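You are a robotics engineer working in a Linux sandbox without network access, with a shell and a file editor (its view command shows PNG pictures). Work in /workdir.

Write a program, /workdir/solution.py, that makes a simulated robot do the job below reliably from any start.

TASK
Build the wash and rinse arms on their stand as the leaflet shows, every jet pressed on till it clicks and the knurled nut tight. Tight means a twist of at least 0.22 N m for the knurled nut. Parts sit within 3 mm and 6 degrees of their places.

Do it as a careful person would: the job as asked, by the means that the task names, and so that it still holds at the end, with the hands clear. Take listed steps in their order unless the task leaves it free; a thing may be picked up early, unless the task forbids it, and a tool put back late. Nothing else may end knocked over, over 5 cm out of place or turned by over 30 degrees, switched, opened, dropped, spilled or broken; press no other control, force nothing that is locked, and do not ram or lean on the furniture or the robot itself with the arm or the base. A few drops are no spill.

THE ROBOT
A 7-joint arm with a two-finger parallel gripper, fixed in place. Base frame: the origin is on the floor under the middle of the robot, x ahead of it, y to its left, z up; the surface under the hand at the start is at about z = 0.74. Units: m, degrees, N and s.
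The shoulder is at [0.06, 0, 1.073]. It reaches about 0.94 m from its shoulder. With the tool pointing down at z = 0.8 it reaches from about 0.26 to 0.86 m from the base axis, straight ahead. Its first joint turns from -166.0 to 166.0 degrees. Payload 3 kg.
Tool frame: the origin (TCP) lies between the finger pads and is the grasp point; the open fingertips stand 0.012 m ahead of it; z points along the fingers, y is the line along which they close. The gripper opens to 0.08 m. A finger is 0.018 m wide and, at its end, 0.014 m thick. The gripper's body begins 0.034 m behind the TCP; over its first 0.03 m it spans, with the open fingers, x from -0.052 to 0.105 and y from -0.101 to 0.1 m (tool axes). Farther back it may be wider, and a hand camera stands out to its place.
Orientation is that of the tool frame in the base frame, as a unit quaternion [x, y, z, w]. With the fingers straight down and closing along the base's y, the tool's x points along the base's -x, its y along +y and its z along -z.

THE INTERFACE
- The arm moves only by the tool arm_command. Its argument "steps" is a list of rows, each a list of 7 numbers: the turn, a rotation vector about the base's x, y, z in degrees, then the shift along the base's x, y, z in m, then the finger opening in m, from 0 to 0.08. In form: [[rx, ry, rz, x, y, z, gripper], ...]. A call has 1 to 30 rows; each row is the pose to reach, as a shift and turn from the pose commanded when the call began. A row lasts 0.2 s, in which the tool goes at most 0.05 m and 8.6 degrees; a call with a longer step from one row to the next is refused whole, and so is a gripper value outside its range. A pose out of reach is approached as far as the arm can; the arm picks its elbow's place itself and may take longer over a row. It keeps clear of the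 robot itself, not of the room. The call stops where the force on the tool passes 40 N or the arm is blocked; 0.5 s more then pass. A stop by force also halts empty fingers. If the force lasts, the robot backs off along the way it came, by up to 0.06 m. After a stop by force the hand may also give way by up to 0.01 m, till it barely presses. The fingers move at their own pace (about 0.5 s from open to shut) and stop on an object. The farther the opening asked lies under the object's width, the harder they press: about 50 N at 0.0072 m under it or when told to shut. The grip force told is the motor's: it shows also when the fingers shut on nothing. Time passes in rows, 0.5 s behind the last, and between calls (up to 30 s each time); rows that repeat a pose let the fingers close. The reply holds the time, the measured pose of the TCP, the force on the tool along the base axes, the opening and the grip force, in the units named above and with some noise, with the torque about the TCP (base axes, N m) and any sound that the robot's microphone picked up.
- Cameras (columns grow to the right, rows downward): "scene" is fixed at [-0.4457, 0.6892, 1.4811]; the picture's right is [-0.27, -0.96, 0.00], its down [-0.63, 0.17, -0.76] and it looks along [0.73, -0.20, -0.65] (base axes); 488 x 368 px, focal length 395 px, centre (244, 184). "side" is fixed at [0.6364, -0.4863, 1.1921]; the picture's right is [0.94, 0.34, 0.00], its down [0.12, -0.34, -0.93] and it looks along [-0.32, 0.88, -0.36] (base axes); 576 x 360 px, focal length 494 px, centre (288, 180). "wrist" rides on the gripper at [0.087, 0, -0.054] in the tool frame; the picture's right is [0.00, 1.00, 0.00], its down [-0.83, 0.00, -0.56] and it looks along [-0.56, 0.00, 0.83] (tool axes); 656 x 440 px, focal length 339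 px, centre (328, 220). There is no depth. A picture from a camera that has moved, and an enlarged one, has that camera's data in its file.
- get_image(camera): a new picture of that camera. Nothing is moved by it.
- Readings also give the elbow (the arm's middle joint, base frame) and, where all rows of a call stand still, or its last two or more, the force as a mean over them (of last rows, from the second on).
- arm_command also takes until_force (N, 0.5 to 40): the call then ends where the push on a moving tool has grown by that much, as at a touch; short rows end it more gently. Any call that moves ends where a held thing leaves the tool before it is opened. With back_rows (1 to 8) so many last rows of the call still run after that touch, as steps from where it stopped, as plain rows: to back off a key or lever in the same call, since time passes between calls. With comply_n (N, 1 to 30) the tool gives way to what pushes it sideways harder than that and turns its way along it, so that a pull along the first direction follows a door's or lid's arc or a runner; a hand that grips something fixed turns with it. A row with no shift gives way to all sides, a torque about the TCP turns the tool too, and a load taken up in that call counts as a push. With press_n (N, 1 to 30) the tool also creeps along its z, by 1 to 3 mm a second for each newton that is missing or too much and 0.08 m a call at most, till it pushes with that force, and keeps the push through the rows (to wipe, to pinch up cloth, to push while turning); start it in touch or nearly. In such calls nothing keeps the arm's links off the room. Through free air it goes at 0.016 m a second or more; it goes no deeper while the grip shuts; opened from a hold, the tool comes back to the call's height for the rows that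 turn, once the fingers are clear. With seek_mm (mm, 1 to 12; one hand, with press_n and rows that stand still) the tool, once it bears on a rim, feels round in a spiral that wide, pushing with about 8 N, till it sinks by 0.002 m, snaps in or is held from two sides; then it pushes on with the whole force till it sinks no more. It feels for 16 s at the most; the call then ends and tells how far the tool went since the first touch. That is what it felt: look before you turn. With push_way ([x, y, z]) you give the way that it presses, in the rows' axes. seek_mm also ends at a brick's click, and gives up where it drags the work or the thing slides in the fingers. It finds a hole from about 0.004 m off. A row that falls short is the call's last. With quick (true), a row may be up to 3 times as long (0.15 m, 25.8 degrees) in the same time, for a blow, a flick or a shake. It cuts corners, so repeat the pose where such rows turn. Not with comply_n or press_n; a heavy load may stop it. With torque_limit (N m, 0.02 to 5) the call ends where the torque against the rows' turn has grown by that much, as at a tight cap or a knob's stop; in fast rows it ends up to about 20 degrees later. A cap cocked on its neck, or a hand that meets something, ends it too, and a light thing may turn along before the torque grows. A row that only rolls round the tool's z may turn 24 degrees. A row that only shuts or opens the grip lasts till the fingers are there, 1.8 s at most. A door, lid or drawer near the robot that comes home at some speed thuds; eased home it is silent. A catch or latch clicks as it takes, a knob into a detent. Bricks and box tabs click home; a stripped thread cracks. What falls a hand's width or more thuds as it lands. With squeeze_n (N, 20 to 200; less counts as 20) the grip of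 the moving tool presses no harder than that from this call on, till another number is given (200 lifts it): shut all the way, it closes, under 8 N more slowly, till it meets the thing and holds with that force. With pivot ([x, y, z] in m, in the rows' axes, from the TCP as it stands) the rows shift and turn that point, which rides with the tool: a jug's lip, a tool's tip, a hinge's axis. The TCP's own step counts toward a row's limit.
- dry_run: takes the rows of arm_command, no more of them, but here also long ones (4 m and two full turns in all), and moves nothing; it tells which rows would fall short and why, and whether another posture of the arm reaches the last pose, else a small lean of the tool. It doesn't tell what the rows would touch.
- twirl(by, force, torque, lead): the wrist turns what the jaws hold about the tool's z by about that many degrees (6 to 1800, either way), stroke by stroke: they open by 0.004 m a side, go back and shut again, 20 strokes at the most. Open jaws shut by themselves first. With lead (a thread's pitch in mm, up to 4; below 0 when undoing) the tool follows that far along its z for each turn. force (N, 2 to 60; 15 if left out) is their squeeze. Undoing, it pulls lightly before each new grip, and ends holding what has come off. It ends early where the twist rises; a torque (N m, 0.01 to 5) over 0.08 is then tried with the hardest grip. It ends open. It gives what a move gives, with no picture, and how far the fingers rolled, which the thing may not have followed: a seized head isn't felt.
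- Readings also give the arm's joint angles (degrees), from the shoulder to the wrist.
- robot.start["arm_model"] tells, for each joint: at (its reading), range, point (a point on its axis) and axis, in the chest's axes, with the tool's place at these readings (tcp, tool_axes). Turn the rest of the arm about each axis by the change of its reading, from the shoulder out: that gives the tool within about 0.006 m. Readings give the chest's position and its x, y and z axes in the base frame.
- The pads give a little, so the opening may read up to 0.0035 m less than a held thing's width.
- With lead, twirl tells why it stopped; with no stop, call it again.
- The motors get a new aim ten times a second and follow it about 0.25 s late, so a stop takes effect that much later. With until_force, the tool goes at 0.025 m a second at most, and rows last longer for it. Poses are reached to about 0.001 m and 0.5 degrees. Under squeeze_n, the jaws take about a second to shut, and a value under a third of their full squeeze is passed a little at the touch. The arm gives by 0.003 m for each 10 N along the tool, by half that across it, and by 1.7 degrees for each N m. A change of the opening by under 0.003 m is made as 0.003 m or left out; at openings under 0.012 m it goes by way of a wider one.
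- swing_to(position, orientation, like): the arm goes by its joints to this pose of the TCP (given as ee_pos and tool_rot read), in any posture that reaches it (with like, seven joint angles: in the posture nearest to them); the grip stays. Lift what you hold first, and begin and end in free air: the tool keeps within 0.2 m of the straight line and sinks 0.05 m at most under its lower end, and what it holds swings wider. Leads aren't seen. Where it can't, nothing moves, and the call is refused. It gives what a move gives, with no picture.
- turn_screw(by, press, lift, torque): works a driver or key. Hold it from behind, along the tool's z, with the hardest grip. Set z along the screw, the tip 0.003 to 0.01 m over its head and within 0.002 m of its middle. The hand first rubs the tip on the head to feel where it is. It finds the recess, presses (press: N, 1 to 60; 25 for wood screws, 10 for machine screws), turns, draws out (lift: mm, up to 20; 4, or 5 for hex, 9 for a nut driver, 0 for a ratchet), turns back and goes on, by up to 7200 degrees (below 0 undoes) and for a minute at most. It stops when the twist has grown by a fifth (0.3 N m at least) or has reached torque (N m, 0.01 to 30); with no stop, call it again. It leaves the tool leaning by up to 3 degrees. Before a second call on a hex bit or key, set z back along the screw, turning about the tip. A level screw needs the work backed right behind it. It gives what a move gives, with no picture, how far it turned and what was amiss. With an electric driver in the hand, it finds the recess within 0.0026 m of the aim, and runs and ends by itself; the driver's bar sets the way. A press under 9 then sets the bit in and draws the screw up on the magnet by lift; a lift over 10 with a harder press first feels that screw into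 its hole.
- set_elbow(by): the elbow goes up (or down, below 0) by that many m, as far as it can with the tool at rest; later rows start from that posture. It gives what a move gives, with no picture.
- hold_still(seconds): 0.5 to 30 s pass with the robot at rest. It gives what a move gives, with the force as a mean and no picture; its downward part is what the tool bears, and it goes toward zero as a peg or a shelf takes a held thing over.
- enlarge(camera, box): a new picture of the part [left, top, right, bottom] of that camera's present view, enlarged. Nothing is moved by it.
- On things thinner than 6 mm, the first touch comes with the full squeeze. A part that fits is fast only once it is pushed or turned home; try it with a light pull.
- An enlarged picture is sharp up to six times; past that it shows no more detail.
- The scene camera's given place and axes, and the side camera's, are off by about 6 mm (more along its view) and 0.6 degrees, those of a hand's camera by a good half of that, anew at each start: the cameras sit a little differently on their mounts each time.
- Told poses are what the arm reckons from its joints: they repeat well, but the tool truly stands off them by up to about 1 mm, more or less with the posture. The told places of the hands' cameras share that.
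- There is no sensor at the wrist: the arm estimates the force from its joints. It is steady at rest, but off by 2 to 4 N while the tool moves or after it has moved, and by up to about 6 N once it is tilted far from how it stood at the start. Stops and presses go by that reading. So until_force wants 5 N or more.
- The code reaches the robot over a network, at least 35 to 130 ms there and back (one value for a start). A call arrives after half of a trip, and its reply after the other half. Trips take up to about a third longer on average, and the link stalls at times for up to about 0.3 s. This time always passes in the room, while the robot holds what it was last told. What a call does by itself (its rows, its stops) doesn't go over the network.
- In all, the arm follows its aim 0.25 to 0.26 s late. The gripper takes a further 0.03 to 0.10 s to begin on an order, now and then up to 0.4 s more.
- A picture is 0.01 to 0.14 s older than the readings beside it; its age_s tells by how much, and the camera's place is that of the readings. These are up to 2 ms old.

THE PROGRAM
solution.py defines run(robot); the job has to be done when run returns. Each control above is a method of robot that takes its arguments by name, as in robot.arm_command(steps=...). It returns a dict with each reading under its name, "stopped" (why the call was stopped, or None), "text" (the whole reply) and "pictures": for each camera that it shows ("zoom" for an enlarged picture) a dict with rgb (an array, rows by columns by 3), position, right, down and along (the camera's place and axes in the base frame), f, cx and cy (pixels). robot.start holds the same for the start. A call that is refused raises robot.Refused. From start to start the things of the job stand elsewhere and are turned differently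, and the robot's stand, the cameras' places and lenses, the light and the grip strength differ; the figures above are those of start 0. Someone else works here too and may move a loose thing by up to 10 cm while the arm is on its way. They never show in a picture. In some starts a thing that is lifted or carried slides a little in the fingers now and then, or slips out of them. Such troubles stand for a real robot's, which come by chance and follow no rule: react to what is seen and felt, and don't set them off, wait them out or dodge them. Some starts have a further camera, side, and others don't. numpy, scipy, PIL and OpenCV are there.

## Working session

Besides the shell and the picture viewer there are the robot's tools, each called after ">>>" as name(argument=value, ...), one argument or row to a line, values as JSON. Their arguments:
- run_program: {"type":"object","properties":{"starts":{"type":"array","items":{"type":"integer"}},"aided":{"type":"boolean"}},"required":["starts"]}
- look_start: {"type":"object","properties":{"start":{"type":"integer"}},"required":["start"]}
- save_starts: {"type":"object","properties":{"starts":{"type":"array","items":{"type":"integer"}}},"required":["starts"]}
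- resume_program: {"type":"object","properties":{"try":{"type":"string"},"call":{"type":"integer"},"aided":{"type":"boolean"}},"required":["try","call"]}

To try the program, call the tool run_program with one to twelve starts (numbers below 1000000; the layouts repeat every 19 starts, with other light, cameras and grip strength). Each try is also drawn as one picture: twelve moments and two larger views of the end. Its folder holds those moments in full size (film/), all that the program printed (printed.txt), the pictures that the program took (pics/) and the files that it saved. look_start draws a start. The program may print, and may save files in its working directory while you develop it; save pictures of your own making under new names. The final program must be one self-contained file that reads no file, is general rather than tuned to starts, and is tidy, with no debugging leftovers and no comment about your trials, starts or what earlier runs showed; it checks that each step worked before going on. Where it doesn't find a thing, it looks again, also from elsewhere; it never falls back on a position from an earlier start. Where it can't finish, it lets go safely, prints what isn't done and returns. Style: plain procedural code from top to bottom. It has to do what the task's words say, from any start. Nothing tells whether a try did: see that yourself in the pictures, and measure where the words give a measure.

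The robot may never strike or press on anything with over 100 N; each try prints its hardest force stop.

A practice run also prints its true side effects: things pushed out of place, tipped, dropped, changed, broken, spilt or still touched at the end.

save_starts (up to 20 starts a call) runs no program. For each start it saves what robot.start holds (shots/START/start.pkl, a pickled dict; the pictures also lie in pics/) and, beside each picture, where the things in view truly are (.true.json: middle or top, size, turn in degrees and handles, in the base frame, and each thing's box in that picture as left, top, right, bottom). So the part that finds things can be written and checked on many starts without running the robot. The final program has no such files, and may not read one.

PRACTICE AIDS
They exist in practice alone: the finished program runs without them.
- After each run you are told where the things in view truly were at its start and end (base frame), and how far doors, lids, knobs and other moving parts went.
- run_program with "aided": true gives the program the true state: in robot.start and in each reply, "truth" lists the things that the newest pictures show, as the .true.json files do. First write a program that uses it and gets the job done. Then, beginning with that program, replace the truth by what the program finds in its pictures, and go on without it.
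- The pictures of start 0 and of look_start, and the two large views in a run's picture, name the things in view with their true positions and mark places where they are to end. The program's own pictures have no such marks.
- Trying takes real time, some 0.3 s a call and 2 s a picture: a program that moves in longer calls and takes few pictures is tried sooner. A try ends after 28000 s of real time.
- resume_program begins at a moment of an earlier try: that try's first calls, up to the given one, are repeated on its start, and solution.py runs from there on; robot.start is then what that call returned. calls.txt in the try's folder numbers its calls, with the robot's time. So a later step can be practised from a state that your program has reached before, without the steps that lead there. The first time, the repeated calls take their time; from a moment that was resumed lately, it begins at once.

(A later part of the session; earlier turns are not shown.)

>>> run_program(
  starts=[3002,3003,3004,3005,3006,3007,3008,3009,3010,3011,3012,3013],
  aided=false,
)

```text
start 3002: the program ran to its end; ended at 1472 s after 952 calls; force stops 0; side effects: none; picture: runs/047_start3002/film.png
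truly, at the start (base frame, m): spray arm stand middle [0.333, 0.476, 0.792], turned -48.0 degrees; thrust washer middle [0.262, 0.728, 0.758], turned -45.0 degrees; long wash arm middle [0.066, 0.726, 0.76], turned -133.0 degrees; spacer bush middle [0.518, 0.387, 0.759], turned -73.0 degrees; short rinse arm middle [0.685, 0.263, 0.758], turned -160.0 degrees; thrust washer middle [0.587, 0.403, 0.758], turned -45.0 degrees; black wash jet middle [0.054, 0.628, 0.757], turned -33.0 degrees; black wash jet middle [0.049, 0.537, 0.757], turned 19.0 degrees; black wash jet middle [-0.011, 0.569, 0.749], turned -14.0 degrees; black wash jet middle [0.112, 0.57, 0.757], turned 57.0 degrees; black wash jet middle [0.175, 0.548, 0.749], turned -75.0 degrees; black wash jet middle [0.219, 0.611, 0.749], turned 45.0 degrees; red drive jet middle [0.223, 0.776, 0.757], turned -160.0 degrees; red drive jet middle [0.152, 0.715, 0.757], turned 7.0 degrees; blue rinse jet middle [0.469, 0.33, 0.756], turned 45.0 degrees; blue rinse jet middle [0.48, 0.367, 0.748], turned 22.0 degrees
truly, at the end (base frame, m): spray arm stand middle [0.333, 0.476, 0.792], turned -48.0 degrees; thrust washer middle [0.333, 0.476, 0.772], turned -114.0 degrees; long wash arm middle [0.333, 0.476, 0.787], turned 132.0 degrees; spacer bush middle [0.333, 0.476, 0.802], turned -134.0 degrees; short rinse arm middle [0.333, 0.475, 0.823], turned -137.0 degrees; thrust washer middle [0.333, 0.476, 0.828], turned -74.0 degrees; black wash jet middle [0.279, 0.535, 0.801], turned 161.0 degrees; black wash jet middle [0.301, 0.511, 0.801], turned -125.0 degrees; black wash jet middle [0.257, 0.56, 0.801], turned -120.0 degrees; black wash jet middle [0.409, 0.393, 0.801], turned 52.0 degrees; black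 wash jet middle [0.364, 0.442, 0.801], turned 128.0 degrees; black wash jet middle [0.387, 0.417, 0.801], turned 72.0 degrees; red drive jet middle [0.233, 0.586, 0.801], turned 38.0 degrees; red drive jet middle [0.433, 0.367, 0.801], turned 5.0 degrees; blue rinse jet middle [0.373, 0.512, 0.835], turned -92.0 degrees; blue rinse jet middle [0.292, 0.438, 0.835], turned 167.0 degrees
All parts are on, and the nut is tight.

start 3003: the program ran to its end; ended at 1381 s after 933 calls; force stops 0; side effects: none; picture: runs/047_start3003/film.png
truly, at the start (base frame, m): spray arm stand middle [0.478, 0.327, 0.792], turned -36.0 degrees; thrust washer middle [0.403, 0.587, 0.758], turned -45.0 degrees; long wash arm middle [0.228, 0.585, 0.76], turned 45.0 degrees; spacer bush middle [0.684, 0.241, 0.759], turned 129.0 degrees; short rinse arm middle [0.726, 0.087, 0.758], turned 45.0 degrees; thrust washer middle [0.728, 0.262, 0.758], turned -45.0 degrees; black wash jet middle [0.141, 0.592, 0.749], turned -159.0 degrees; black wash jet middle [0.274, 0.492, 0.757], turned 104.0 degrees; black wash jet middle [0.267, 0.349, 0.749], turned 122.0 degrees; black wash jet middle [0.162, 0.412, 0.757], turned -145.0 degrees; black wash jet middle [0.219, 0.484, 0.757], turned -31.0 degrees; black wash jet middle [0.353, 0.466, 0.749], turned -133.0 degrees; red drive jet middle [0.231, 0.685, 0.749], turned -73.0 degrees; red drive jet middle [0.377, 0.648, 0.757], turned 156.0 degrees; blue rinse jet middle [0.819, 0.11, 0.748], turned -43.0 degrees; blue rinse jet middle [0.771, 0.06, 0.748], turned -134.0 degrees
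truly, at the end (base frame, m): spray arm stand middle [0.478, 0.327, 0.792], turned -36.0 degrees; thrust washer middle [0.478, 0.326, 0.828], turned -133.0 degrees; long wash arm middle [0.479, 0.327, 0.787], turned -36.0 degrees; spacer bush middle [0.478, 0.326, 0.802], turned 106.0 degrees; short rinse arm middle [0.478, 0.326, 0.823], turned 54.0 degrees; thrust washer middle [0.478, 0.327, 0.772], turned -81.0 degrees; black wash jet middle [0.388, 0.394, 0.801], turned 61.0 degrees; black wash jet middle [0.57, 0.26, 0.801], turned 132.0 degrees; black wash jet middle [0.543, 0.279, 0.801], turned 178.0 degrees; black wash jet middle [0.414, 0.374, 0.801], turned 50.0 degrees; black wash jet middle [0.441, 0.355, 0.801], turned 161.0 degrees; black wash jet middle [0.516, 0.299, 0.801], turned -124.0 degrees; red drive jet middle [0.359, 0.414, 0.801], turned 137.0 degrees; red drive jet middle [0.598, 0.239, 0.801], turned -150.0 degrees; blue rinse jet middle [0.416, 0.241, 0.835], turned 146.0 degrees; blue rinse jet middle [0.445, 0.282, 0.835], turned 66.0 degrees
All parts are on, and the nut is tight.

start 3004: the program ran to its end; ended at 1329 s after 855 calls; force stops 0; side effects: none; picture: runs/047_start3004/film.png
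truly, at the start (base frame, m): spray arm stand middle [0.348, 0.416, 0.792], turned -41.0 degrees; thrust washer middle [0.262, 0.658, 0.758], turned -45.0 degrees; long wash arm middle [0.087, 0.656, 0.76], turned 45.0 degrees; spacer bush middle [0.562, 0.25, 0.759], turned 146.0 degrees; short rinse arm middle [0.58, 0.162, 0.758], turned 47.0 degrees; thrust washer middle [0.576, 0.337, 0.758], turned -43.0 degrees; black wash jet middle [0.125, 0.541, 0.757], turned 55.0 degrees; black wash jet middle [0.083, 0.584, 0.757], turned -29.0 degrees; black wash jet middle [0.189, 0.511, 0.749], turned 41.0 degrees; black wash jet middle [-0.01, 0.659, 0.749], turned 171.0 degrees; black wash jet middle [0.007, 0.48, 0.749], turned 69.0 degrees; black wash jet middle [0.154, 0.625, 0.757], turned -162.0 degrees; red drive jet middle [0.3, 0.755, 0.749], turned -161.0 degrees; red drive jet middle [0.217, 0.711, 0.757], turned 65.0 degrees; blue rinse jet middle [0.579, 0.055, 0.748], turned 60.0 degrees; blue rinse jet middle [0.385, 0.177, 0.756], turned 42.0 degrees
truly, at the end (base frame, m): spray arm stand middle [0.347, 0.416, 0.792], turned -41.0 degrees; thrust washer middle [0.347, 0.415, 0.828], turned -127.0 degrees; long wash arm middle [0.347, 0.416, 0.787], turned 139.0 degrees; spacer bush middle [0.347, 0.416, 0.802], turned 125.0 degrees; short rinse arm middle [0.347, 0.415, 0.823], turned 49.0 degrees; thrust washer middle [0.347, 0.416, 0.772], turned -77.0 degrees; black wash jet middle [0.382, 0.385, 0.801], turned 55.0 degrees; black wash jet middle [0.311, 0.447, 0.801], turned 167.0 degrees; black wash jet middle [0.407, 0.364, 0.801], turned 29.0 degrees; black wash jet middle [0.262, 0.49, 0.801], turned 2.0 degrees; black wash jet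 middle [0.287, 0.469, 0.801], turned -174.0 degrees; black wash jet middle [0.432, 0.342, 0.801], turned -168.0 degrees; red drive jet middle [0.235, 0.513, 0.801], turned 57.0 degrees; red drive jet middle [0.458, 0.319, 0.801], turned 73.0 degrees; blue rinse jet middle [0.278, 0.336, 0.835], turned 120.0 degrees; blue rinse jet middle [0.383, 0.457, 0.835], turned -138.0 degrees
All parts are on, and the nut is tight.

start 3005: the program ran to its end; ended at 1354 s after 897 calls; force stops 0; side effects: none; picture: runs/047_start3005/film.png
truly, at the start (base frame, m): spray arm stand middle [0.413, 0.404, 0.792], turned -45.0 degrees; thrust washer middle [0.332, 0.658, 0.758], turned -45.0 degrees; long wash arm middle [0.158, 0.655, 0.76], turned 45.0 degrees; spacer bush middle [0.705, 0.293, 0.759], turned -28.0 degrees; short rinse arm middle [0.655, 0.158, 0.758], turned 45.0 degrees; thrust washer middle [0.658, 0.332, 0.758], turned -45.0 degrees; black wash jet middle [0.165, 0.534, 0.757], turned -52.0 degrees; black wash jet middle [0.245, 0.606, 0.757], turned 143.0 degrees; black wash jet middle [0.294, 0.576, 0.757], turned 33.0 degrees; black wash jet middle [0.189, 0.431, 0.749], turned 47.0 degrees; black wash jet middle [0.19, 0.497, 0.757], turned 23.0 degrees; black wash jet middle [0.192, 0.558, 0.757], turned 118.0 degrees; red drive jet middle [0.299, 0.725, 0.757], turned 126.0 degrees; red drive jet middle [0.351, 0.756, 0.749], turned -7.0 degrees; blue rinse jet middle [0.704, 0.13, 0.748], turned -120.0 degrees; blue rinse jet middle [0.484, 0.104, 0.756], turned -18.0 degrees
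truly, at the end (base frame, m): spray arm stand middle [0.413, 0.404, 0.792], turned -45.0 degrees; thrust washer middle [0.413, 0.404, 0.828], turned -115.0 degrees; long wash arm middle [0.413, 0.404, 0.787], turned -45.0 degrees; spacer bush middle [0.413, 0.405, 0.802], turned -61.0 degrees; short rinse arm middle [0.413, 0.404, 0.823], turned 46.0 degrees; thrust washer middle [0.414, 0.404, 0.772], turned -90.0 degrees; black wash jet middle [0.333, 0.484, 0.801], turned 153.0 degrees; black wash jet middle [0.38, 0.437, 0.801], turned -17.0 degrees; black wash jet middle [0.447, 0.371, 0.801], turned 47.0 degrees; black wash jet middle [0.47, 0.348, 0.801], turned 33.0 degrees; black wash jet middle [0.494, 0.325, 0.801], turned 28.0 degrees; black wash jet middle [0.357, 0.461, 0.801], turned 6.0 degrees; red drive jet middle [0.519, 0.3, 0.801], turned 129.0 degrees; red drive jet middle [0.308, 0.509, 0.801], turned -86.0 degrees; blue rinse jet middle [0.339, 0.329, 0.835], turned -104.0 degrees; blue rinse jet middle [0.374, 0.364, 0.835], turned -107.0 degrees
All parts are on, and the nut is tight.

start 3006: the program ran to its end; ended at 1289 s after 877 calls; force stops 0; side effects: none; picture: runs/047_start3006/film.png
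truly, at the start (base frame, m): spray arm stand middle [0.249, 0.548, 0.792], turned 0.0 degrees; thrust washer middle [-0.012, 0.636, 0.758], turned 4.0 degrees; long wash arm middle [-0.126, 0.503, 0.76], turned 94.0 degrees; spacer bush middle [0.429, 0.669, 0.755], turned 10.0 degrees; short rinse arm middle [0.628, 0.534, 0.758], turned -179.0 degrees; thrust washer middle [0.48, 0.65, 0.758], turned 0.0 degrees; black wash jet middle [-0.025, 0.428, 0.757], turned 7.0 degrees; black wash jet middle [0.01, 0.353, 0.757], turned 133.0 degrees; black wash jet middle [0.066, 0.356, 0.749], turned -87.0 degrees; black wash jet middle [-0.077, 0.474, 0.757], turned -61.0 degrees; black wash jet middle [0.035, 0.48, 0.757], turned 30.0 degrees; black wash jet middle [-0.021, 0.533, 0.757], turned -47.0 degrees; red drive jet middle [-0.016, 0.771, 0.749], turned 8.0 degrees; red drive jet middle [0.024, 0.742, 0.749], turned -77.0 degrees; blue rinse jet middle [0.661, 0.6, 0.748], turned -22.0 degrees; blue rinse jet middle [0.453, 0.377, 0.756], turned 149.0 degrees
truly, at the end (base frame, m): spray arm stand middle [0.249, 0.548, 0.792], turned 0.0 degrees; thrust washer middle [0.249, 0.548, 0.828], turned -85.0 degrees; long wash arm middle [0.249, 0.548, 0.787], turned 0.0 degrees; spacer bush middle [0.249, 0.548, 0.802], turned -66.0 degrees; short rinse arm middle [0.249, 0.547, 0.823], turned 90.0 degrees; thrust washer middle [0.249, 0.548, 0.772], turned -47.0 degrees; black wash jet middle [0.202, 0.548, 0.801], turned -160.0 degrees; black wash jet middle [0.169, 0.548, 0.801], turned -24.0 degrees; black wash jet middle [0.329, 0.548, 0.801], turned -6.0 degrees; black wash jet middle [0.136, 0.547, 0.801], turned 149.0 degrees; black wash jet middle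 [0.296, 0.548, 0.801], turned 49.0 degrees; black wash jet middle [0.362, 0.548, 0.801], turned -19.0 degrees; red drive jet middle [0.101, 0.547, 0.801], turned -140.0 degrees; red drive jet middle [0.397, 0.548, 0.801], turned -57.0 degrees; blue rinse jet middle [0.249, 0.442, 0.835], turned -8.0 degrees; blue rinse jet middle [0.249, 0.652, 0.835], turned -47.0 degrees
All parts are on, and the nut is tight.

start 3007: the program ran to its end; ended at 1515 s after 1009 calls; force stops 0; side effects: none; picture: runs/047_start3007/film.png
truly, at the start (base frame, m): spray arm stand middle [0.389, 0.434, 0.792], turned -46.0 degrees; thrust washer middle [0.297, 0.693, 0.758], turned -45.0 degrees; long wash arm middle [0.078, 0.685, 0.76], turned -153.0 degrees; spacer bush middle [0.694, 0.359, 0.759], turned -27.0 degrees; short rinse arm middle [0.672, 0.212, 0.758], turned 29.0 degrees; thrust washer middle [0.622, 0.368, 0.758], turned -45.0 degrees; black wash jet middle [0.179, 0.578, 0.757], turned 34.0 degrees; black wash jet middle [0.301, 0.599, 0.749], turned 152.0 degrees; black wash jet middle [0.125, 0.571, 0.757], turned 101.0 degrees; black wash jet middle [0.156, 0.445, 0.749], turned -75.0 degrees; black wash jet middle [0.113, 0.513, 0.757], turned 68.0 degrees; black wash jet middle [0.227, 0.571, 0.757], turned 140.0 degrees; red drive jet middle [0.326, 0.806, 0.749], turned -61.0 degrees; red drive jet middle [0.26, 0.73, 0.757], turned 103.0 degrees; blue rinse jet middle [0.477, 0.265, 0.756], turned -177.0 degrees; blue rinse jet middle [0.538, 0.132, 0.756], turned 131.0 degrees
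truly, at the end (base frame, m): spray arm stand middle [0.389, 0.434, 0.792], turned -46.0 degrees; thrust washer middle [0.389, 0.435, 0.828], turned -131.0 degrees; long wash arm middle [0.389, 0.435, 0.787], turned 134.0 degrees; spacer bush middle [0.389, 0.434, 0.802], turned -71.0 degrees; short rinse arm middle [0.389, 0.434, 0.823], turned 44.0 degrees; thrust washer middle [0.389, 0.435, 0.772], turned -80.0 degrees; black wash jet middle [0.356, 0.468, 0.801], turned -121.0 degrees; black wash jet middle [0.422, 0.401, 0.801], turned -116.0 degrees; black wash jet middle [0.31, 0.515, 0.801], turned -51.0 degrees; black wash jet middle [0.468, 0.354, 0.801], turned 51.0 degrees; black wash jet middle [0.333, 0.492, 0.801], turned -96.0 degrees; black wash jet middle [0.445, 0.377, 0.801], turned 147.0 degrees; red drive jet middle [0.285, 0.54, 0.801], turned 85.0 degrees; red drive jet middle [0.492, 0.329, 0.801], turned 108.0 degrees; blue rinse jet middle [0.428, 0.472, 0.835], turned 28.0 degrees; blue rinse jet middle [0.349, 0.395, 0.835], turned 165.0 degrees
Step 10: the red jet has been moved
All parts are on, and the nut is tight.

start 3008: the program ran to its end; ended at 1769 s after 1193 calls; force stops 0; side effects: none; picture: runs/047_start3008/film.png
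truly, at the start (base frame, m): spray arm stand middle [0.605, 0.152, 0.792], turned -92.0 degrees; thrust washer middle [0.75, 0.38, 0.758], turned -90.0 degrees; long wash arm middle [0.625, 0.502, 0.76], turned 0.0 degrees; spacer bush middle [0.685, -0.06, 0.759], turned -66.0 degrees; short rinse arm middle [0.609, -0.195, 0.758], turned -4.0 degrees; thrust washer middle [0.742, -0.082, 0.758], turned -94.0 degrees; black wash jet middle [0.714, 0.317, 0.749], turned -179.0 degrees; black wash jet middle [0.605, 0.345, 0.757], turned -151.0 degrees; black wash jet middle [0.428, 0.354, 0.749], turned 113.0 degrees; black wash jet middle [0.619, 0.552, 0.749], turned 135.0 degrees; black wash jet middle [0.53, 0.376, 0.757], turned 73.0 degrees; black wash jet middle [0.506, 0.33, 0.749], turned 106.0 degrees; red drive jet middle [0.682, 0.608, 0.749], turned -6.0 degrees; red drive jet middle [0.84, 0.376, 0.749], turned -5.0 degrees; blue rinse jet middle [0.581, -0.019, 0.749], turned 119.0 degrees; blue rinse jet middle [0.575, -0.123, 0.756], turned -76.0 degrees
truly, at the end (base frame, m): spray arm stand middle [0.605, 0.152, 0.792], turned -92.0 degrees; thrust washer middle [0.605, 0.151, 0.828], turned -174.0 degrees; long wash arm middle [0.605, 0.152, 0.787], turned -91.0 degrees; spacer bush middle [0.605, 0.151, 0.802], turned -127.0 degrees; short rinse arm middle [0.604, 0.152, 0.823], turned 179.0 degrees; black wash jet middle [0.603, 0.072, 0.801], turned 136.0 degrees; black wash jet middle [0.604, 0.105, 0.801], turned -120.0 degrees; black wash jet middle [0.607, 0.232, 0.801], turned -68.0 degrees; black wash jet middle [0.608, 0.265, 0.801], turned -11.0 degrees; black wash jet middle [0.606, 0.199, 0.801], turned -80.0 degrees;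 black wash jet middle [0.602, 0.039, 0.801], turned 103.0 degrees; red drive jet middle [0.601, 0.004, 0.801], turned 19.0 degrees; red drive jet middle [0.608, 0.3, 0.801], turned -164.0 degrees; blue rinse jet middle [0.499, 0.154, 0.835], turned 67.0 degrees; blue rinse jet middle [0.709, 0.149, 0.835], turned 22.0 degrees; blue rinse jet middle [0.549, 0.153, 0.835], turned 56.0 degrees
Step 9: the red jet has been moved
Step 10: the red jet had to be raked in
Step 10: the red jet had to be raked in
Step 10: the red jet lies out of reach
All parts are on, and the nut is tight.

start 3009: the program ran to its end; ended at 1474 s after 983 calls; force stops 0; side effects: none; picture: runs/047_start3009/film.png
truly, at the start (base frame, m): spray arm stand middle [0.516, -0.375, 0.792], turned -135.0 degrees; thrust washer middle [0.764, -0.297, 0.758], turned -135.0 degrees; long wash arm middle [0.762, -0.122, 0.76], turned -45.0 degrees; spacer bush middle [0.557, -0.561, 0.751], turned -63.0 degrees; short rinse arm middle [0.158, -0.587, 0.757], turned -69.0 degrees; thrust washer middle [0.438, -0.622, 0.758], turned -135.0 degrees; black wash jet middle [0.779, -0.07, 0.749], turned -18.0 degrees; black wash jet middle [0.603, -0.108, 0.757], turned 159.0 degrees; black wash jet middle [0.629, -0.262, 0.749], turned 87.0 degrees; black wash jet middle [0.637, -0.091, 0.757], turned -35.0 degrees; black wash jet middle [0.585, -0.19, 0.749], turned -155.0 degrees; black wash jet middle [0.543, -0.171, 0.749], turned -170.0 degrees; red drive jet middle [0.865, -0.355, 0.749], turned -139.0 degrees; red drive jet middle [0.828, -0.281, 0.757], turned 48.0 degrees; blue rinse jet middle [0.277, -0.374, 0.748], turned 44.0 degrees; blue rinse jet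 middle [0.28, -0.514, 0.756], turned -166.0 degrees
truly, at the end (base frame, m): spray arm stand middle [0.516, -0.375, 0.792], turned -135.0 degrees; thrust washer middle [0.516, -0.374, 0.828], turned 144.0 degrees; long wash arm middle [0.516, -0.375, 0.787], turned 45.0 degrees; spacer bush middle [0.516, -0.375, 0.802], turned -106.0 degrees; short rinse arm middle [0.516, -0.374, 0.823], turned -44.0 degrees; thrust washer middle [0.516, -0.375, 0.772], turned -172.0 degrees; black wash jet middle [0.595, -0.295, 0.801], turned -176.0 degrees; black wash jet middle [0.549, -0.342, 0.801], turned 4.0 degrees; black wash jet middle [0.436, -0.456, 0.801], turned 165.0 degrees; black wash jet middle [0.572, -0.318, 0.801], turned 173.0 degrees; black wash jet middle [0.483, -0.409, 0.801], turned -171.0 degrees; black wash jet middle [0.46, -0.432, 0.801], turned 24.0 degrees; red drive jet middle [0.62, -0.27, 0.801], turned 74.0 degrees; red drive jet middle [0.412, -0.481, 0.801], turned 110.0 degrees; blue rinse jet middle [0.591, -0.448, 0.835], turned 163.0 degrees; blue rinse jet middle [0.555, -0.413, 0.835], turned -123.0 degrees
Step 13: the blue jet has been moved
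All parts are on, and the nut is tight.

start 3010: the program ran to its end; ended at 1529 s after 975 calls; force stops 0; side effects: none; picture: runs/047_start3010/film.png
truly, at the start (base frame, m): spray arm stand middle [0.651, 0.143, 0.792], turned -86.0 degrees; thrust washer middle [0.75, 0.38, 0.758], turned -90.0 degrees; long wash arm middle [0.625, 0.502, 0.76], turned 0.0 degrees; spacer bush middle [0.67, -0.106, 0.759], turned 45.0 degrees; short rinse arm middle [0.62, -0.196, 0.758], turned 3.0 degrees; thrust washer middle [0.739, -0.069, 0.758], turned -87.0 degrees; black wash jet middle [0.462, 0.44, 0.757], turned 22.0 degrees; black wash jet middle [0.646, 0.427, 0.757], turned 39.0 degrees; black wash jet middle [0.687, 0.316, 0.749], turned -114.0 degrees; black wash jet middle [0.466, 0.345, 0.757], turned 43.0 degrees; black wash jet middle [0.526, 0.554, 0.749], turned 76.0 degrees; black wash jet middle [0.533, 0.353, 0.757], turned 160.0 degrees; red drive jet middle [0.749, 0.555, 0.749], turned -98.0 degrees; red drive jet middle [0.723, 0.425, 0.757], turned -52.0 degrees; blue rinse jet middle [0.449, -0.008, 0.748], turned -89.0 degrees; blue rinse jet middle [0.447, -0.077, 0.756], turned 144.0 degrees
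truly, at the end (base frame, m): spray arm stand middle [0.651, 0.143, 0.792], turned -86.0 degrees; thrust washer middle [0.652, 0.143, 0.828], turned -162.0 degrees; long wash arm middle [0.651, 0.144, 0.787], turned -86.0 degrees; spacer bush middle [0.652, 0.144, 0.802], turned 11.0 degrees; short rinse arm middle [0.65, 0.143, 0.823], turned 4.0 degrees; thrust washer middle [0.652, 0.143, 0.772], turned -123.0 degrees; black wash jet middle [0.645, 0.223, 0.801], turned -155.0 degrees; black wash jet middle [0.657, 0.064, 0.801], turned 26.0 degrees; black wash jet middle [0.655, 0.097, 0.801], turned 63.0 degrees; black wash jet middle [0.66, 0.031, 0.801], turned 35.0 degrees; black wash jet middle [0.643, 0.256, 0.801], turned -77.0 degrees; black wash jet middle [0.648, 0.191, 0.801], turned -14.0 degrees; red drive jet middle [0.64, 0.291, 0.801], turned 110.0 degrees; red drive jet middle [0.662, -0.004, 0.801], turned -60.0 degrees; blue rinse jet middle [0.705, 0.147, 0.835], turned 100.0 degrees; blue rinse jet middle [0.755, 0.151, 0.835], turned -125.0 degrees
Step 4: no black jet lies where one was seen
All parts are on, and the nut is tight.

start 3011: the program ran to its end; ended at 1382 s after 930 calls; force stops 0; side effects: none; picture: runs/047_start3011/film.png
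truly, at the start (base frame, m): spray arm stand middle [0.354, 0.42, 0.792], turned -47.0 degrees; thrust washer middle [0.262, 0.658, 0.758], turned -45.0 degrees; long wash arm middle [0.087, 0.655, 0.76], turned 45.0 degrees; spacer bush middle [0.504, 0.342, 0.752], turned 40.0 degrees; short rinse arm middle [0.691, 0.216, 0.758], turned 144.0 degrees; thrust washer middle [0.587, 0.332, 0.758], turned -45.0 degrees; black wash jet middle [0.058, 0.43, 0.749], turned -147.0 degrees; black wash jet middle [0.047, 0.539, 0.757], turned -29.0 degrees; black wash jet middle [0.081, 0.555, 0.757], turned -45.0 degrees; black wash jet middle [0.004, 0.453, 0.749], turned -137.0 degrees; black wash jet middle [0.141, 0.617, 0.757], turned 59.0 degrees; black wash jet middle [0.096, 0.594, 0.757], turned -82.0 degrees; red drive jet middle [0.316, 0.747, 0.749], turned 125.0 degrees; red drive jet middle [0.226, 0.612, 0.757], turned 120.0 degrees; blue rinse jet middle [0.571, 0.202, 0.756], turned -95.0 degrees; blue rinse jet middle [0.411, 0.23, 0.748], turned 133.0 degrees
truly, at the end (base frame, m): spray arm stand middle [0.354, 0.42, 0.792], turned -47.0 degrees; thrust washer middle [0.354, 0.42, 0.828], turned -115.0 degrees; long wash arm middle [0.354, 0.421, 0.787], turned 133.0 degrees; spacer bush middle [0.355, 0.42, 0.802], turned 15.0 degrees; short rinse arm middle [0.353, 0.42, 0.823], turned 43.0 degrees; black wash jet middle [0.408, 0.362, 0.801], turned 117.0 degrees; black wash jet middle [0.299, 0.48, 0.801], turned 168.0 degrees; black wash jet middle [0.43, 0.337, 0.801], turned -122.0 degrees; black wash jet middle [0.277, 0.504, 0.801], turned 141.0 degrees; black wash jet middle [0.385, 0.386, 0.801], turned 62.0 degrees; black wash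 jet middle [0.322, 0.455, 0.801], turned 123.0 degrees; red drive jet middle [0.253, 0.53, 0.801], turned -3.0 degrees; red drive jet middle [0.454, 0.312, 0.801], turned 123.0 degrees; blue rinse jet middle [0.277, 0.348, 0.835], turned -145.0 degrees; blue rinse jet middle [0.394, 0.457, 0.835], turned -112.0 degrees; blue rinse jet middle [0.313, 0.382, 0.835], turned -135.0 degrees
Step 18: no nut lies where one was seen
All parts are on, and the nut is tight.

start 3012: the program ran to its end; ended at 1343 s after 892 calls; force stops 0; side effects: none; picture: runs/047_start3012/film.png
truly, at the start (base frame, m): spray arm stand middle [0.464, 0.481, 0.792], turned -48.0 degrees; thrust washer middle [0.402, 0.721, 0.758], turned -46.0 degrees; long wash arm middle [0.228, 0.721, 0.76], turned 44.0 degrees; spacer bush middle [0.665, 0.381, 0.759], turned -44.0 degrees; short rinse arm middle [0.719, 0.237, 0.758], turned 48.0 degrees; thrust washer middle [0.713, 0.412, 0.758], turned -42.0 degrees; black wash jet middle [0.153, 0.717, 0.749], turned -137.0 degrees; black wash jet middle [0.198, 0.552, 0.757], turned 125.0 degrees; black wash jet middle [0.246, 0.59, 0.757], turned 179.0 degrees; black wash jet middle [0.306, 0.595, 0.757], turned -150.0 degrees; black wash jet middle [0.321, 0.662, 0.757], turned -123.0 degrees; black wash jet middle [0.192, 0.76, 0.749], turned -128.0 degrees; red drive jet middle [0.236, 0.808, 0.749], turned -180.0 degrees; red drive jet middle [0.372, 0.785, 0.757], turned 128.0 degrees; blue rinse jet middle [0.603, 0.128, 0.756], turned 101.0 degrees; blue rinse jet middle [0.562, 0.156, 0.756], turned -23.0 degrees
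truly, at the end (base frame, m): spray arm stand middle [0.464, 0.48, 0.792], turned -48.0 degrees; thrust washer middle [0.464, 0.481, 0.772], turned -107.0 degrees; long wash arm middle [0.464, 0.48, 0.787], turned 132.0 degrees; spacer bush middle [0.463, 0.481, 0.802], turned -81.0 degrees; short rinse arm middle [0.463, 0.48, 0.823], turned 42.0 degrees; thrust washer middle [0.463, 0.481, 0.828], turned -79.0 degrees; black wash jet middle [0.389, 0.564, 0.801], turned 77.0 degrees; black wash jet middle [0.433, 0.515, 0.801], turned -40.0 degrees; black wash jet middle [0.54, 0.396, 0.801], turned -173.0 degrees; black wash jet middle [0.496, 0.445, 0.801], turned -139.0 degrees; black wash jet middle [0.518, 0.421, 0.801], turned -123.0 degrees; black wash jet middle [0.411, 0.539, 0.801], turned 69.0 degrees; red drive jet middle [0.365, 0.59, 0.801], turned 44.0 degrees; red drive jet middle [0.564, 0.37, 0.801], turned 175.0 degrees; blue rinse jet middle [0.422, 0.443, 0.835], turned 74.0 degrees; blue rinse jet middle [0.541, 0.55, 0.835], turned 107.0 degrees
Step 11: the bush has been moved
All parts are on, and the nut is tight.

start 3013: the program ran to its end; ended at 1428 s after 909 calls; force stops 1, the hardest at 48 N; side effects: none; picture: runs/047_start3013/film.png
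truly, at the start (base frame, m): spray arm stand middle [0.427, 0.51, 0.792], turned -44.0 degrees; thrust washer middle [0.368, 0.764, 0.758], turned -45.0 degrees; long wash arm middle [0.205, 0.758, 0.76], turned 49.0 degrees; spacer bush middle [0.778, 0.441, 0.751], turned 139.0 degrees; short rinse arm middle [0.661, 0.167, 0.757], turned 61.0 degrees; thrust washer middle [0.693, 0.438, 0.758], turned -45.0 degrees; black wash jet middle [0.173, 0.641, 0.757], turned -97.0 degrees; black wash jet middle [0.203, 0.545, 0.757], turned -109.0 degrees; black wash jet middle [0.148, 0.549, 0.749], turned -96.0 degrees; black wash jet middle [0.26, 0.612, 0.757], turned 77.0 degrees; black wash jet middle [0.288, 0.635, 0.757], turned 23.0 degrees; black wash jet middle [0.223, 0.673, 0.757], turned 88.0 degrees; red drive jet middle [0.168, 0.846, 0.749], turned 57.0 degrees; red drive jet middle [0.39, 0.804, 0.757], turned -166.0 degrees; blue rinse jet middle [0.557, 0.192, 0.756], turned 53.0 degrees; blue rinse jet middle [0.481, 0.235, 0.756], turned 80.0 degrees
truly, at the end (base frame, m): spray arm stand middle [0.427, 0.51, 0.792], turned -44.0 degrees; thrust washer middle [0.428, 0.51, 0.772], turned -87.0 degrees; long wash arm middle [0.427, 0.51, 0.787], turned -44.0 degrees; spacer bush middle [0.427, 0.509, 0.802], turned 141.0 degrees; short rinse arm middle [0.427, 0.509, 0.823], turned 46.0 degrees; thrust washer middle [0.427, 0.51, 0.828], turned -94.0 degrees; black wash jet middle [0.346, 0.588, 0.801], turned 97.0 degrees; black wash jet middle [0.508, 0.431, 0.801], turned -117.0 degrees; black wash jet middle [0.37, 0.565, 0.801], turned 18.0 degrees; black wash jet middle [0.461, 0.477, 0.801], turned 38.0 degrees; black wash jet middle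 [0.485, 0.454, 0.801], turned 48.0 degrees; black wash jet middle [0.393, 0.542, 0.801], turned -75.0 degrees; red drive jet middle [0.321, 0.613, 0.801], turned -48.0 degrees; red drive jet middle [0.534, 0.407, 0.801], turned -141.0 degrees; blue rinse jet middle [0.354, 0.434, 0.835], turned 69.0 degrees; blue rinse jet middle [0.465, 0.549, 0.835], turned 123.0 degrees
Step 3: the fingers met something beside the black jet
All parts are on, and the nut is tight.
```

```bash
cd /workdir; grep -n -i -e stop -e force runs/047_start3013/calls.txt | cut -c1-250 | head -30; head -3 runs/047_start3013/calls.txt | cut -c1-300; ls runs/047_start3013 | head
```

```text
1 0.1 s get_image
2 0.2 s get_image
3 0.4 s get_image
calls.txt
film
film.png
pics
printed.txt
solution.py
```

View /workdir/runs/047_start3013/film.png

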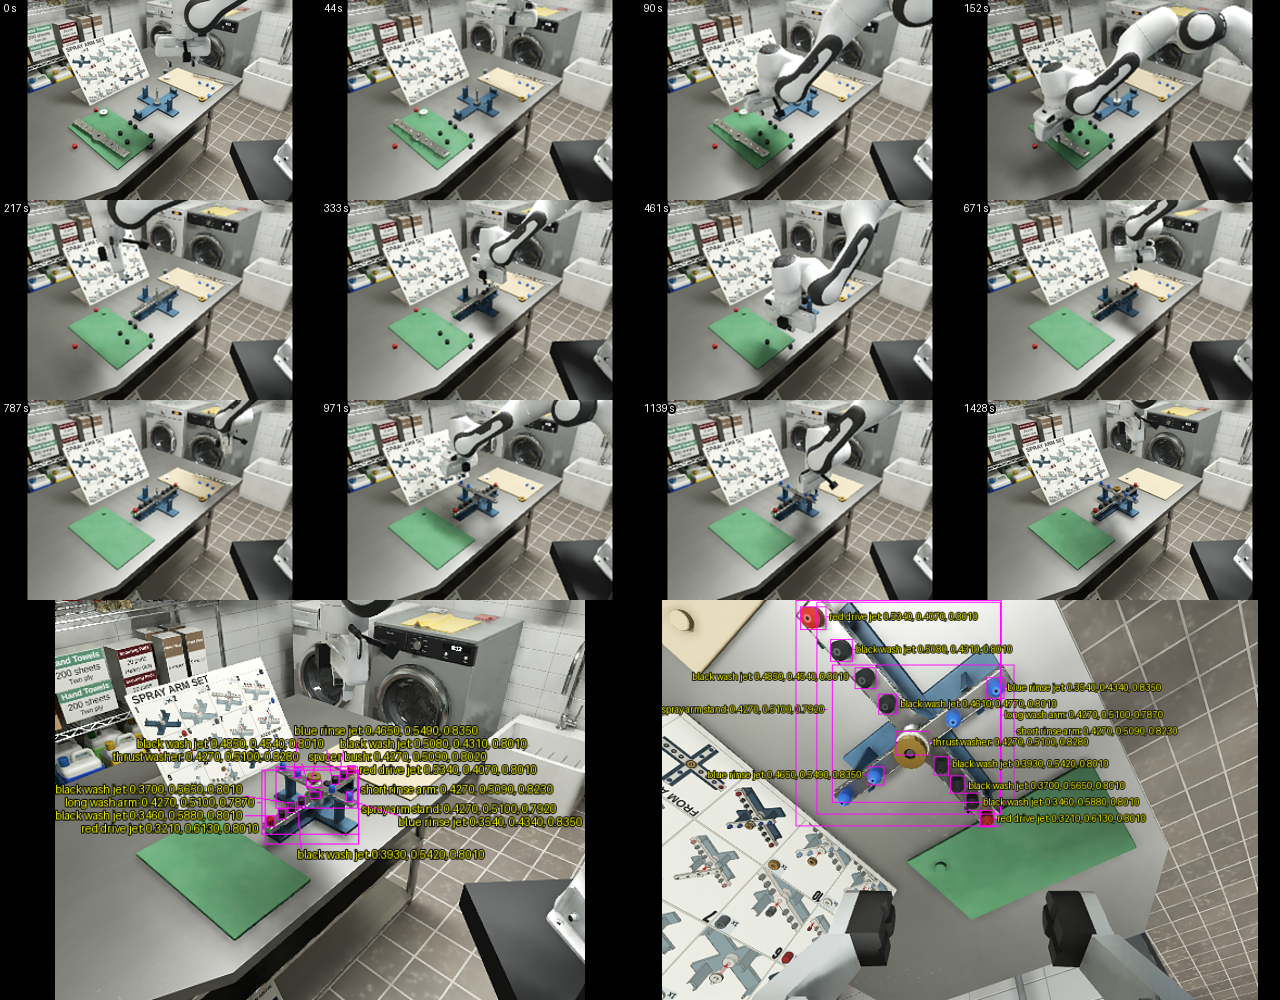

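View /workdir/runs/047_start3008/film.png

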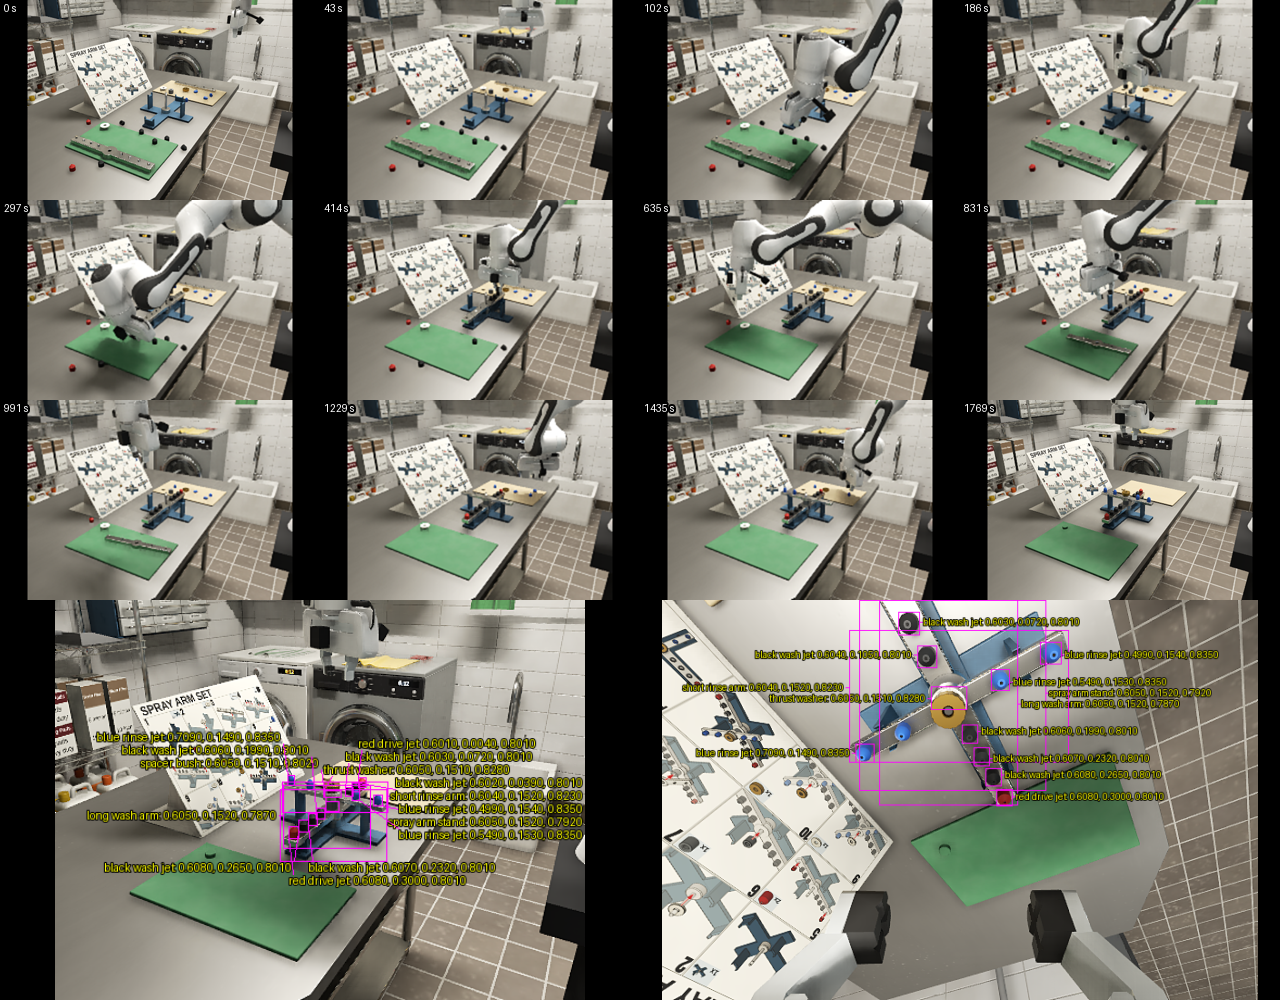

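```bash
cd /workdir; awk '$2>165 && $2<225' runs/047_start3013/calls.txt | tr '\n' ';'; echo; cat runs/047_start3013/printed.txt; ls runs/047_start3013/pics | sed -n 1,5p; ls runs/047_start3013/pics | wc -l
```

```text
118 166.5 s arm_command;119 170.3 s arm_command;120 171.6 s arm_command;121 173.0 s arm_command;122 177.8 s arm_command;123 177.9 s get_image;124 178.1 s enlarge;125 182.2 s arm_command;126 182.4 s get_image;127 182.5 s enlarge;128 188.4 s arm_command;129 188.5 s get_image;130 188.6 s enlarge;131 193.2 s arm_command;132 193.3 s get_image;133 193.4 s enlarge;134 195.7 s arm_command;135 199.2 s arm_command;136 199.3 s get_image;137 199.4 s enlarge;138 200.5 s arm_command;139 201.5 s arm_command;140 205.1 s arm_command;141 206.6 s arm_command;142 211.1 s arm_command;143 211.3 s get_image;144 211.4 s enlarge;145 214.3 s arm_command;146 214.4 s get_image;147 216.7 s arm_command;148 216.8 s get_image;149 219.2 s arm_command;150 219.3 s get_image;151 222.2 s arm_command;152 222.4 s get_image;
Step 3: the fingers met something beside the black jet
All parts are on, and the nut is tight.
000_scene.json
000_scene.png
000_side.json
000_side.png
000_wrist.json
706
```

```bash
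cd /workdir; cp solution.py tmp/final_b.py; cp -r src tmp/src_final_b; cat > solution.py <<'P'
def run(robot):
    print(robot.start["text"][:1500])
    p = robot.get_image(camera="wrist")
    robot.enlarge(camera="wrist", box=[228.,200.,428.,340.])
P
```

```text
(no output)
```

>>> resume_program(
  try="runs/047_start3013",
  call=139,
)

```text
start 3013: the program ran to its end; ended at 202 s after 2 calls; force stops 1, the hardest at 48 N; side effects: arm wash is still touched; picture: runs/048_start3013/film.png
truly, at the start (base frame, m): spray arm stand middle [0.427, 0.51, 0.792], turned -44.0 degrees; thrust washer middle [0.368, 0.764, 0.758], turned -45.0 degrees; long wash arm middle [0.205, 0.758, 0.76], turned 49.0 degrees; spacer bush middle [0.778, 0.441, 0.751], turned 139.0 degrees; short rinse arm middle [0.661, 0.167, 0.757], turned 61.0 degrees; thrust washer middle [0.693, 0.438, 0.758], turned -45.0 degrees; black wash jet middle [0.173, 0.641, 0.757], turned -97.0 degrees; black wash jet middle [0.203, 0.545, 0.757], turned -109.0 degrees; black wash jet middle [0.148, 0.549, 0.749], turned -96.0 degrees; black wash jet middle [0.26, 0.612, 0.757], turned 77.0 degrees; black wash jet middle [0.288, 0.635, 0.757], turned 23.0 degrees; black wash jet middle [0.223, 0.673, 0.757], turned 88.0 degrees; red drive jet middle [0.168, 0.846, 0.749], turned 57.0 degrees; red drive jet middle [0.39, 0.804, 0.757], turned -166.0 degrees; blue rinse jet middle [0.557, 0.192, 0.756], turned 53.0 degrees; blue rinse jet middle [0.481, 0.235, 0.756], turned 80.0 degrees
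truly, at the end (base frame, m): spray arm stand middle [0.427, 0.51, 0.792], turned -44.0 degrees; thrust washer middle [0.428, 0.51, 0.773], turned -87.0 degrees; long wash arm middle [0.427, 0.51, 0.787], turned -45.0 degrees; spacer bush middle [0.778, 0.441, 0.751], turned 139.0 degrees; short rinse arm middle [0.661, 0.167, 0.757], turned 61.0 degrees; thrust washer middle [0.693, 0.438, 0.758], turned -45.0 degrees; black wash jet middle [0.173, 0.641, 0.757], turned -97.0 degrees; black wash jet middle [0.203, 0.545, 0.757], turned -109.0 degrees; black wash jet middle [0.148, 0.549, 0.749], turned -96.0 degrees; black wash jet middle [0.259, 0.612, 0.757], turned 77.0 degrees; black wash jet middle [0.288, 0.635, 0.757], turned 22.0 degrees; black wash jet middle [0.223, 0.673, 0.757], turned 88.0 degrees; red drive jet middle [0.168, 0.846, 0.749], turned 57.0 degrees; red drive jet middle [0.39, 0.804, 0.757], turned -166.0 degrees; blue rinse jet middle [0.557, 0.192, 0.756], turned 53.0 degrees; blue rinse jet middle [0.481, 0.235, 0.756], turned 80.0 degrees
time_s: 201.5
ee_pos: [0.2873, 0.6379, 0.8015]
tool_rot: [0.996, 0.084, 0.01, 0.015]
wrist_force: [-1.8, -2.4, 8.1]
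wrist_torque: [-0.3, -0.35, 0.14]
width: 0.034
grip_force: 1.3
joint angles: [46.8, 48.3, 27.8, 93.6, -31.1, 47.0, -100.8]
elbow: [0.2269, 0.234, 1.229]
joints allow a turn about the tool's z of: [260.0, -120.0]
chest position: [-0.0002, 0.0002, 1.0731]
chest axes: [[1.0, 0.0, 0.0001], [0.0, 1.0, 0.0], [-0.0001, 0.0, 1.0]]
stops so far: 1, the hardest at 48 N
stopped in row 2: the force on the tool passed its limit at 48 N (the readings are from after the stop); the commanded pose is now the measured one
```

```bash
cd /workdir; cp tmp/final_b.py solution.py; ls runs/048_start3013/pics | tail; ls -t runs/047_start3013/pics | wc -l
```

```text
166_wrist.json
166_wrist.png
167_zoom.json
167_zoom.png
706
```

```bash
cd /workdir; ls runs/048_start3013/pics; python3 - <<'P'
import cv2,glob,numpy as np
f=sorted(glob.glob('/workdir/runs/048_start3013/pics/*.png'))
print(f)
P
```

```text
166_wrist.json
166_wrist.png
167_zoom.json
167_zoom.png
['/workdir/runs/048_start3013/pics/166_wrist.png', '/workdir/runs/048_start3013/pics/167_zoom.png']
```

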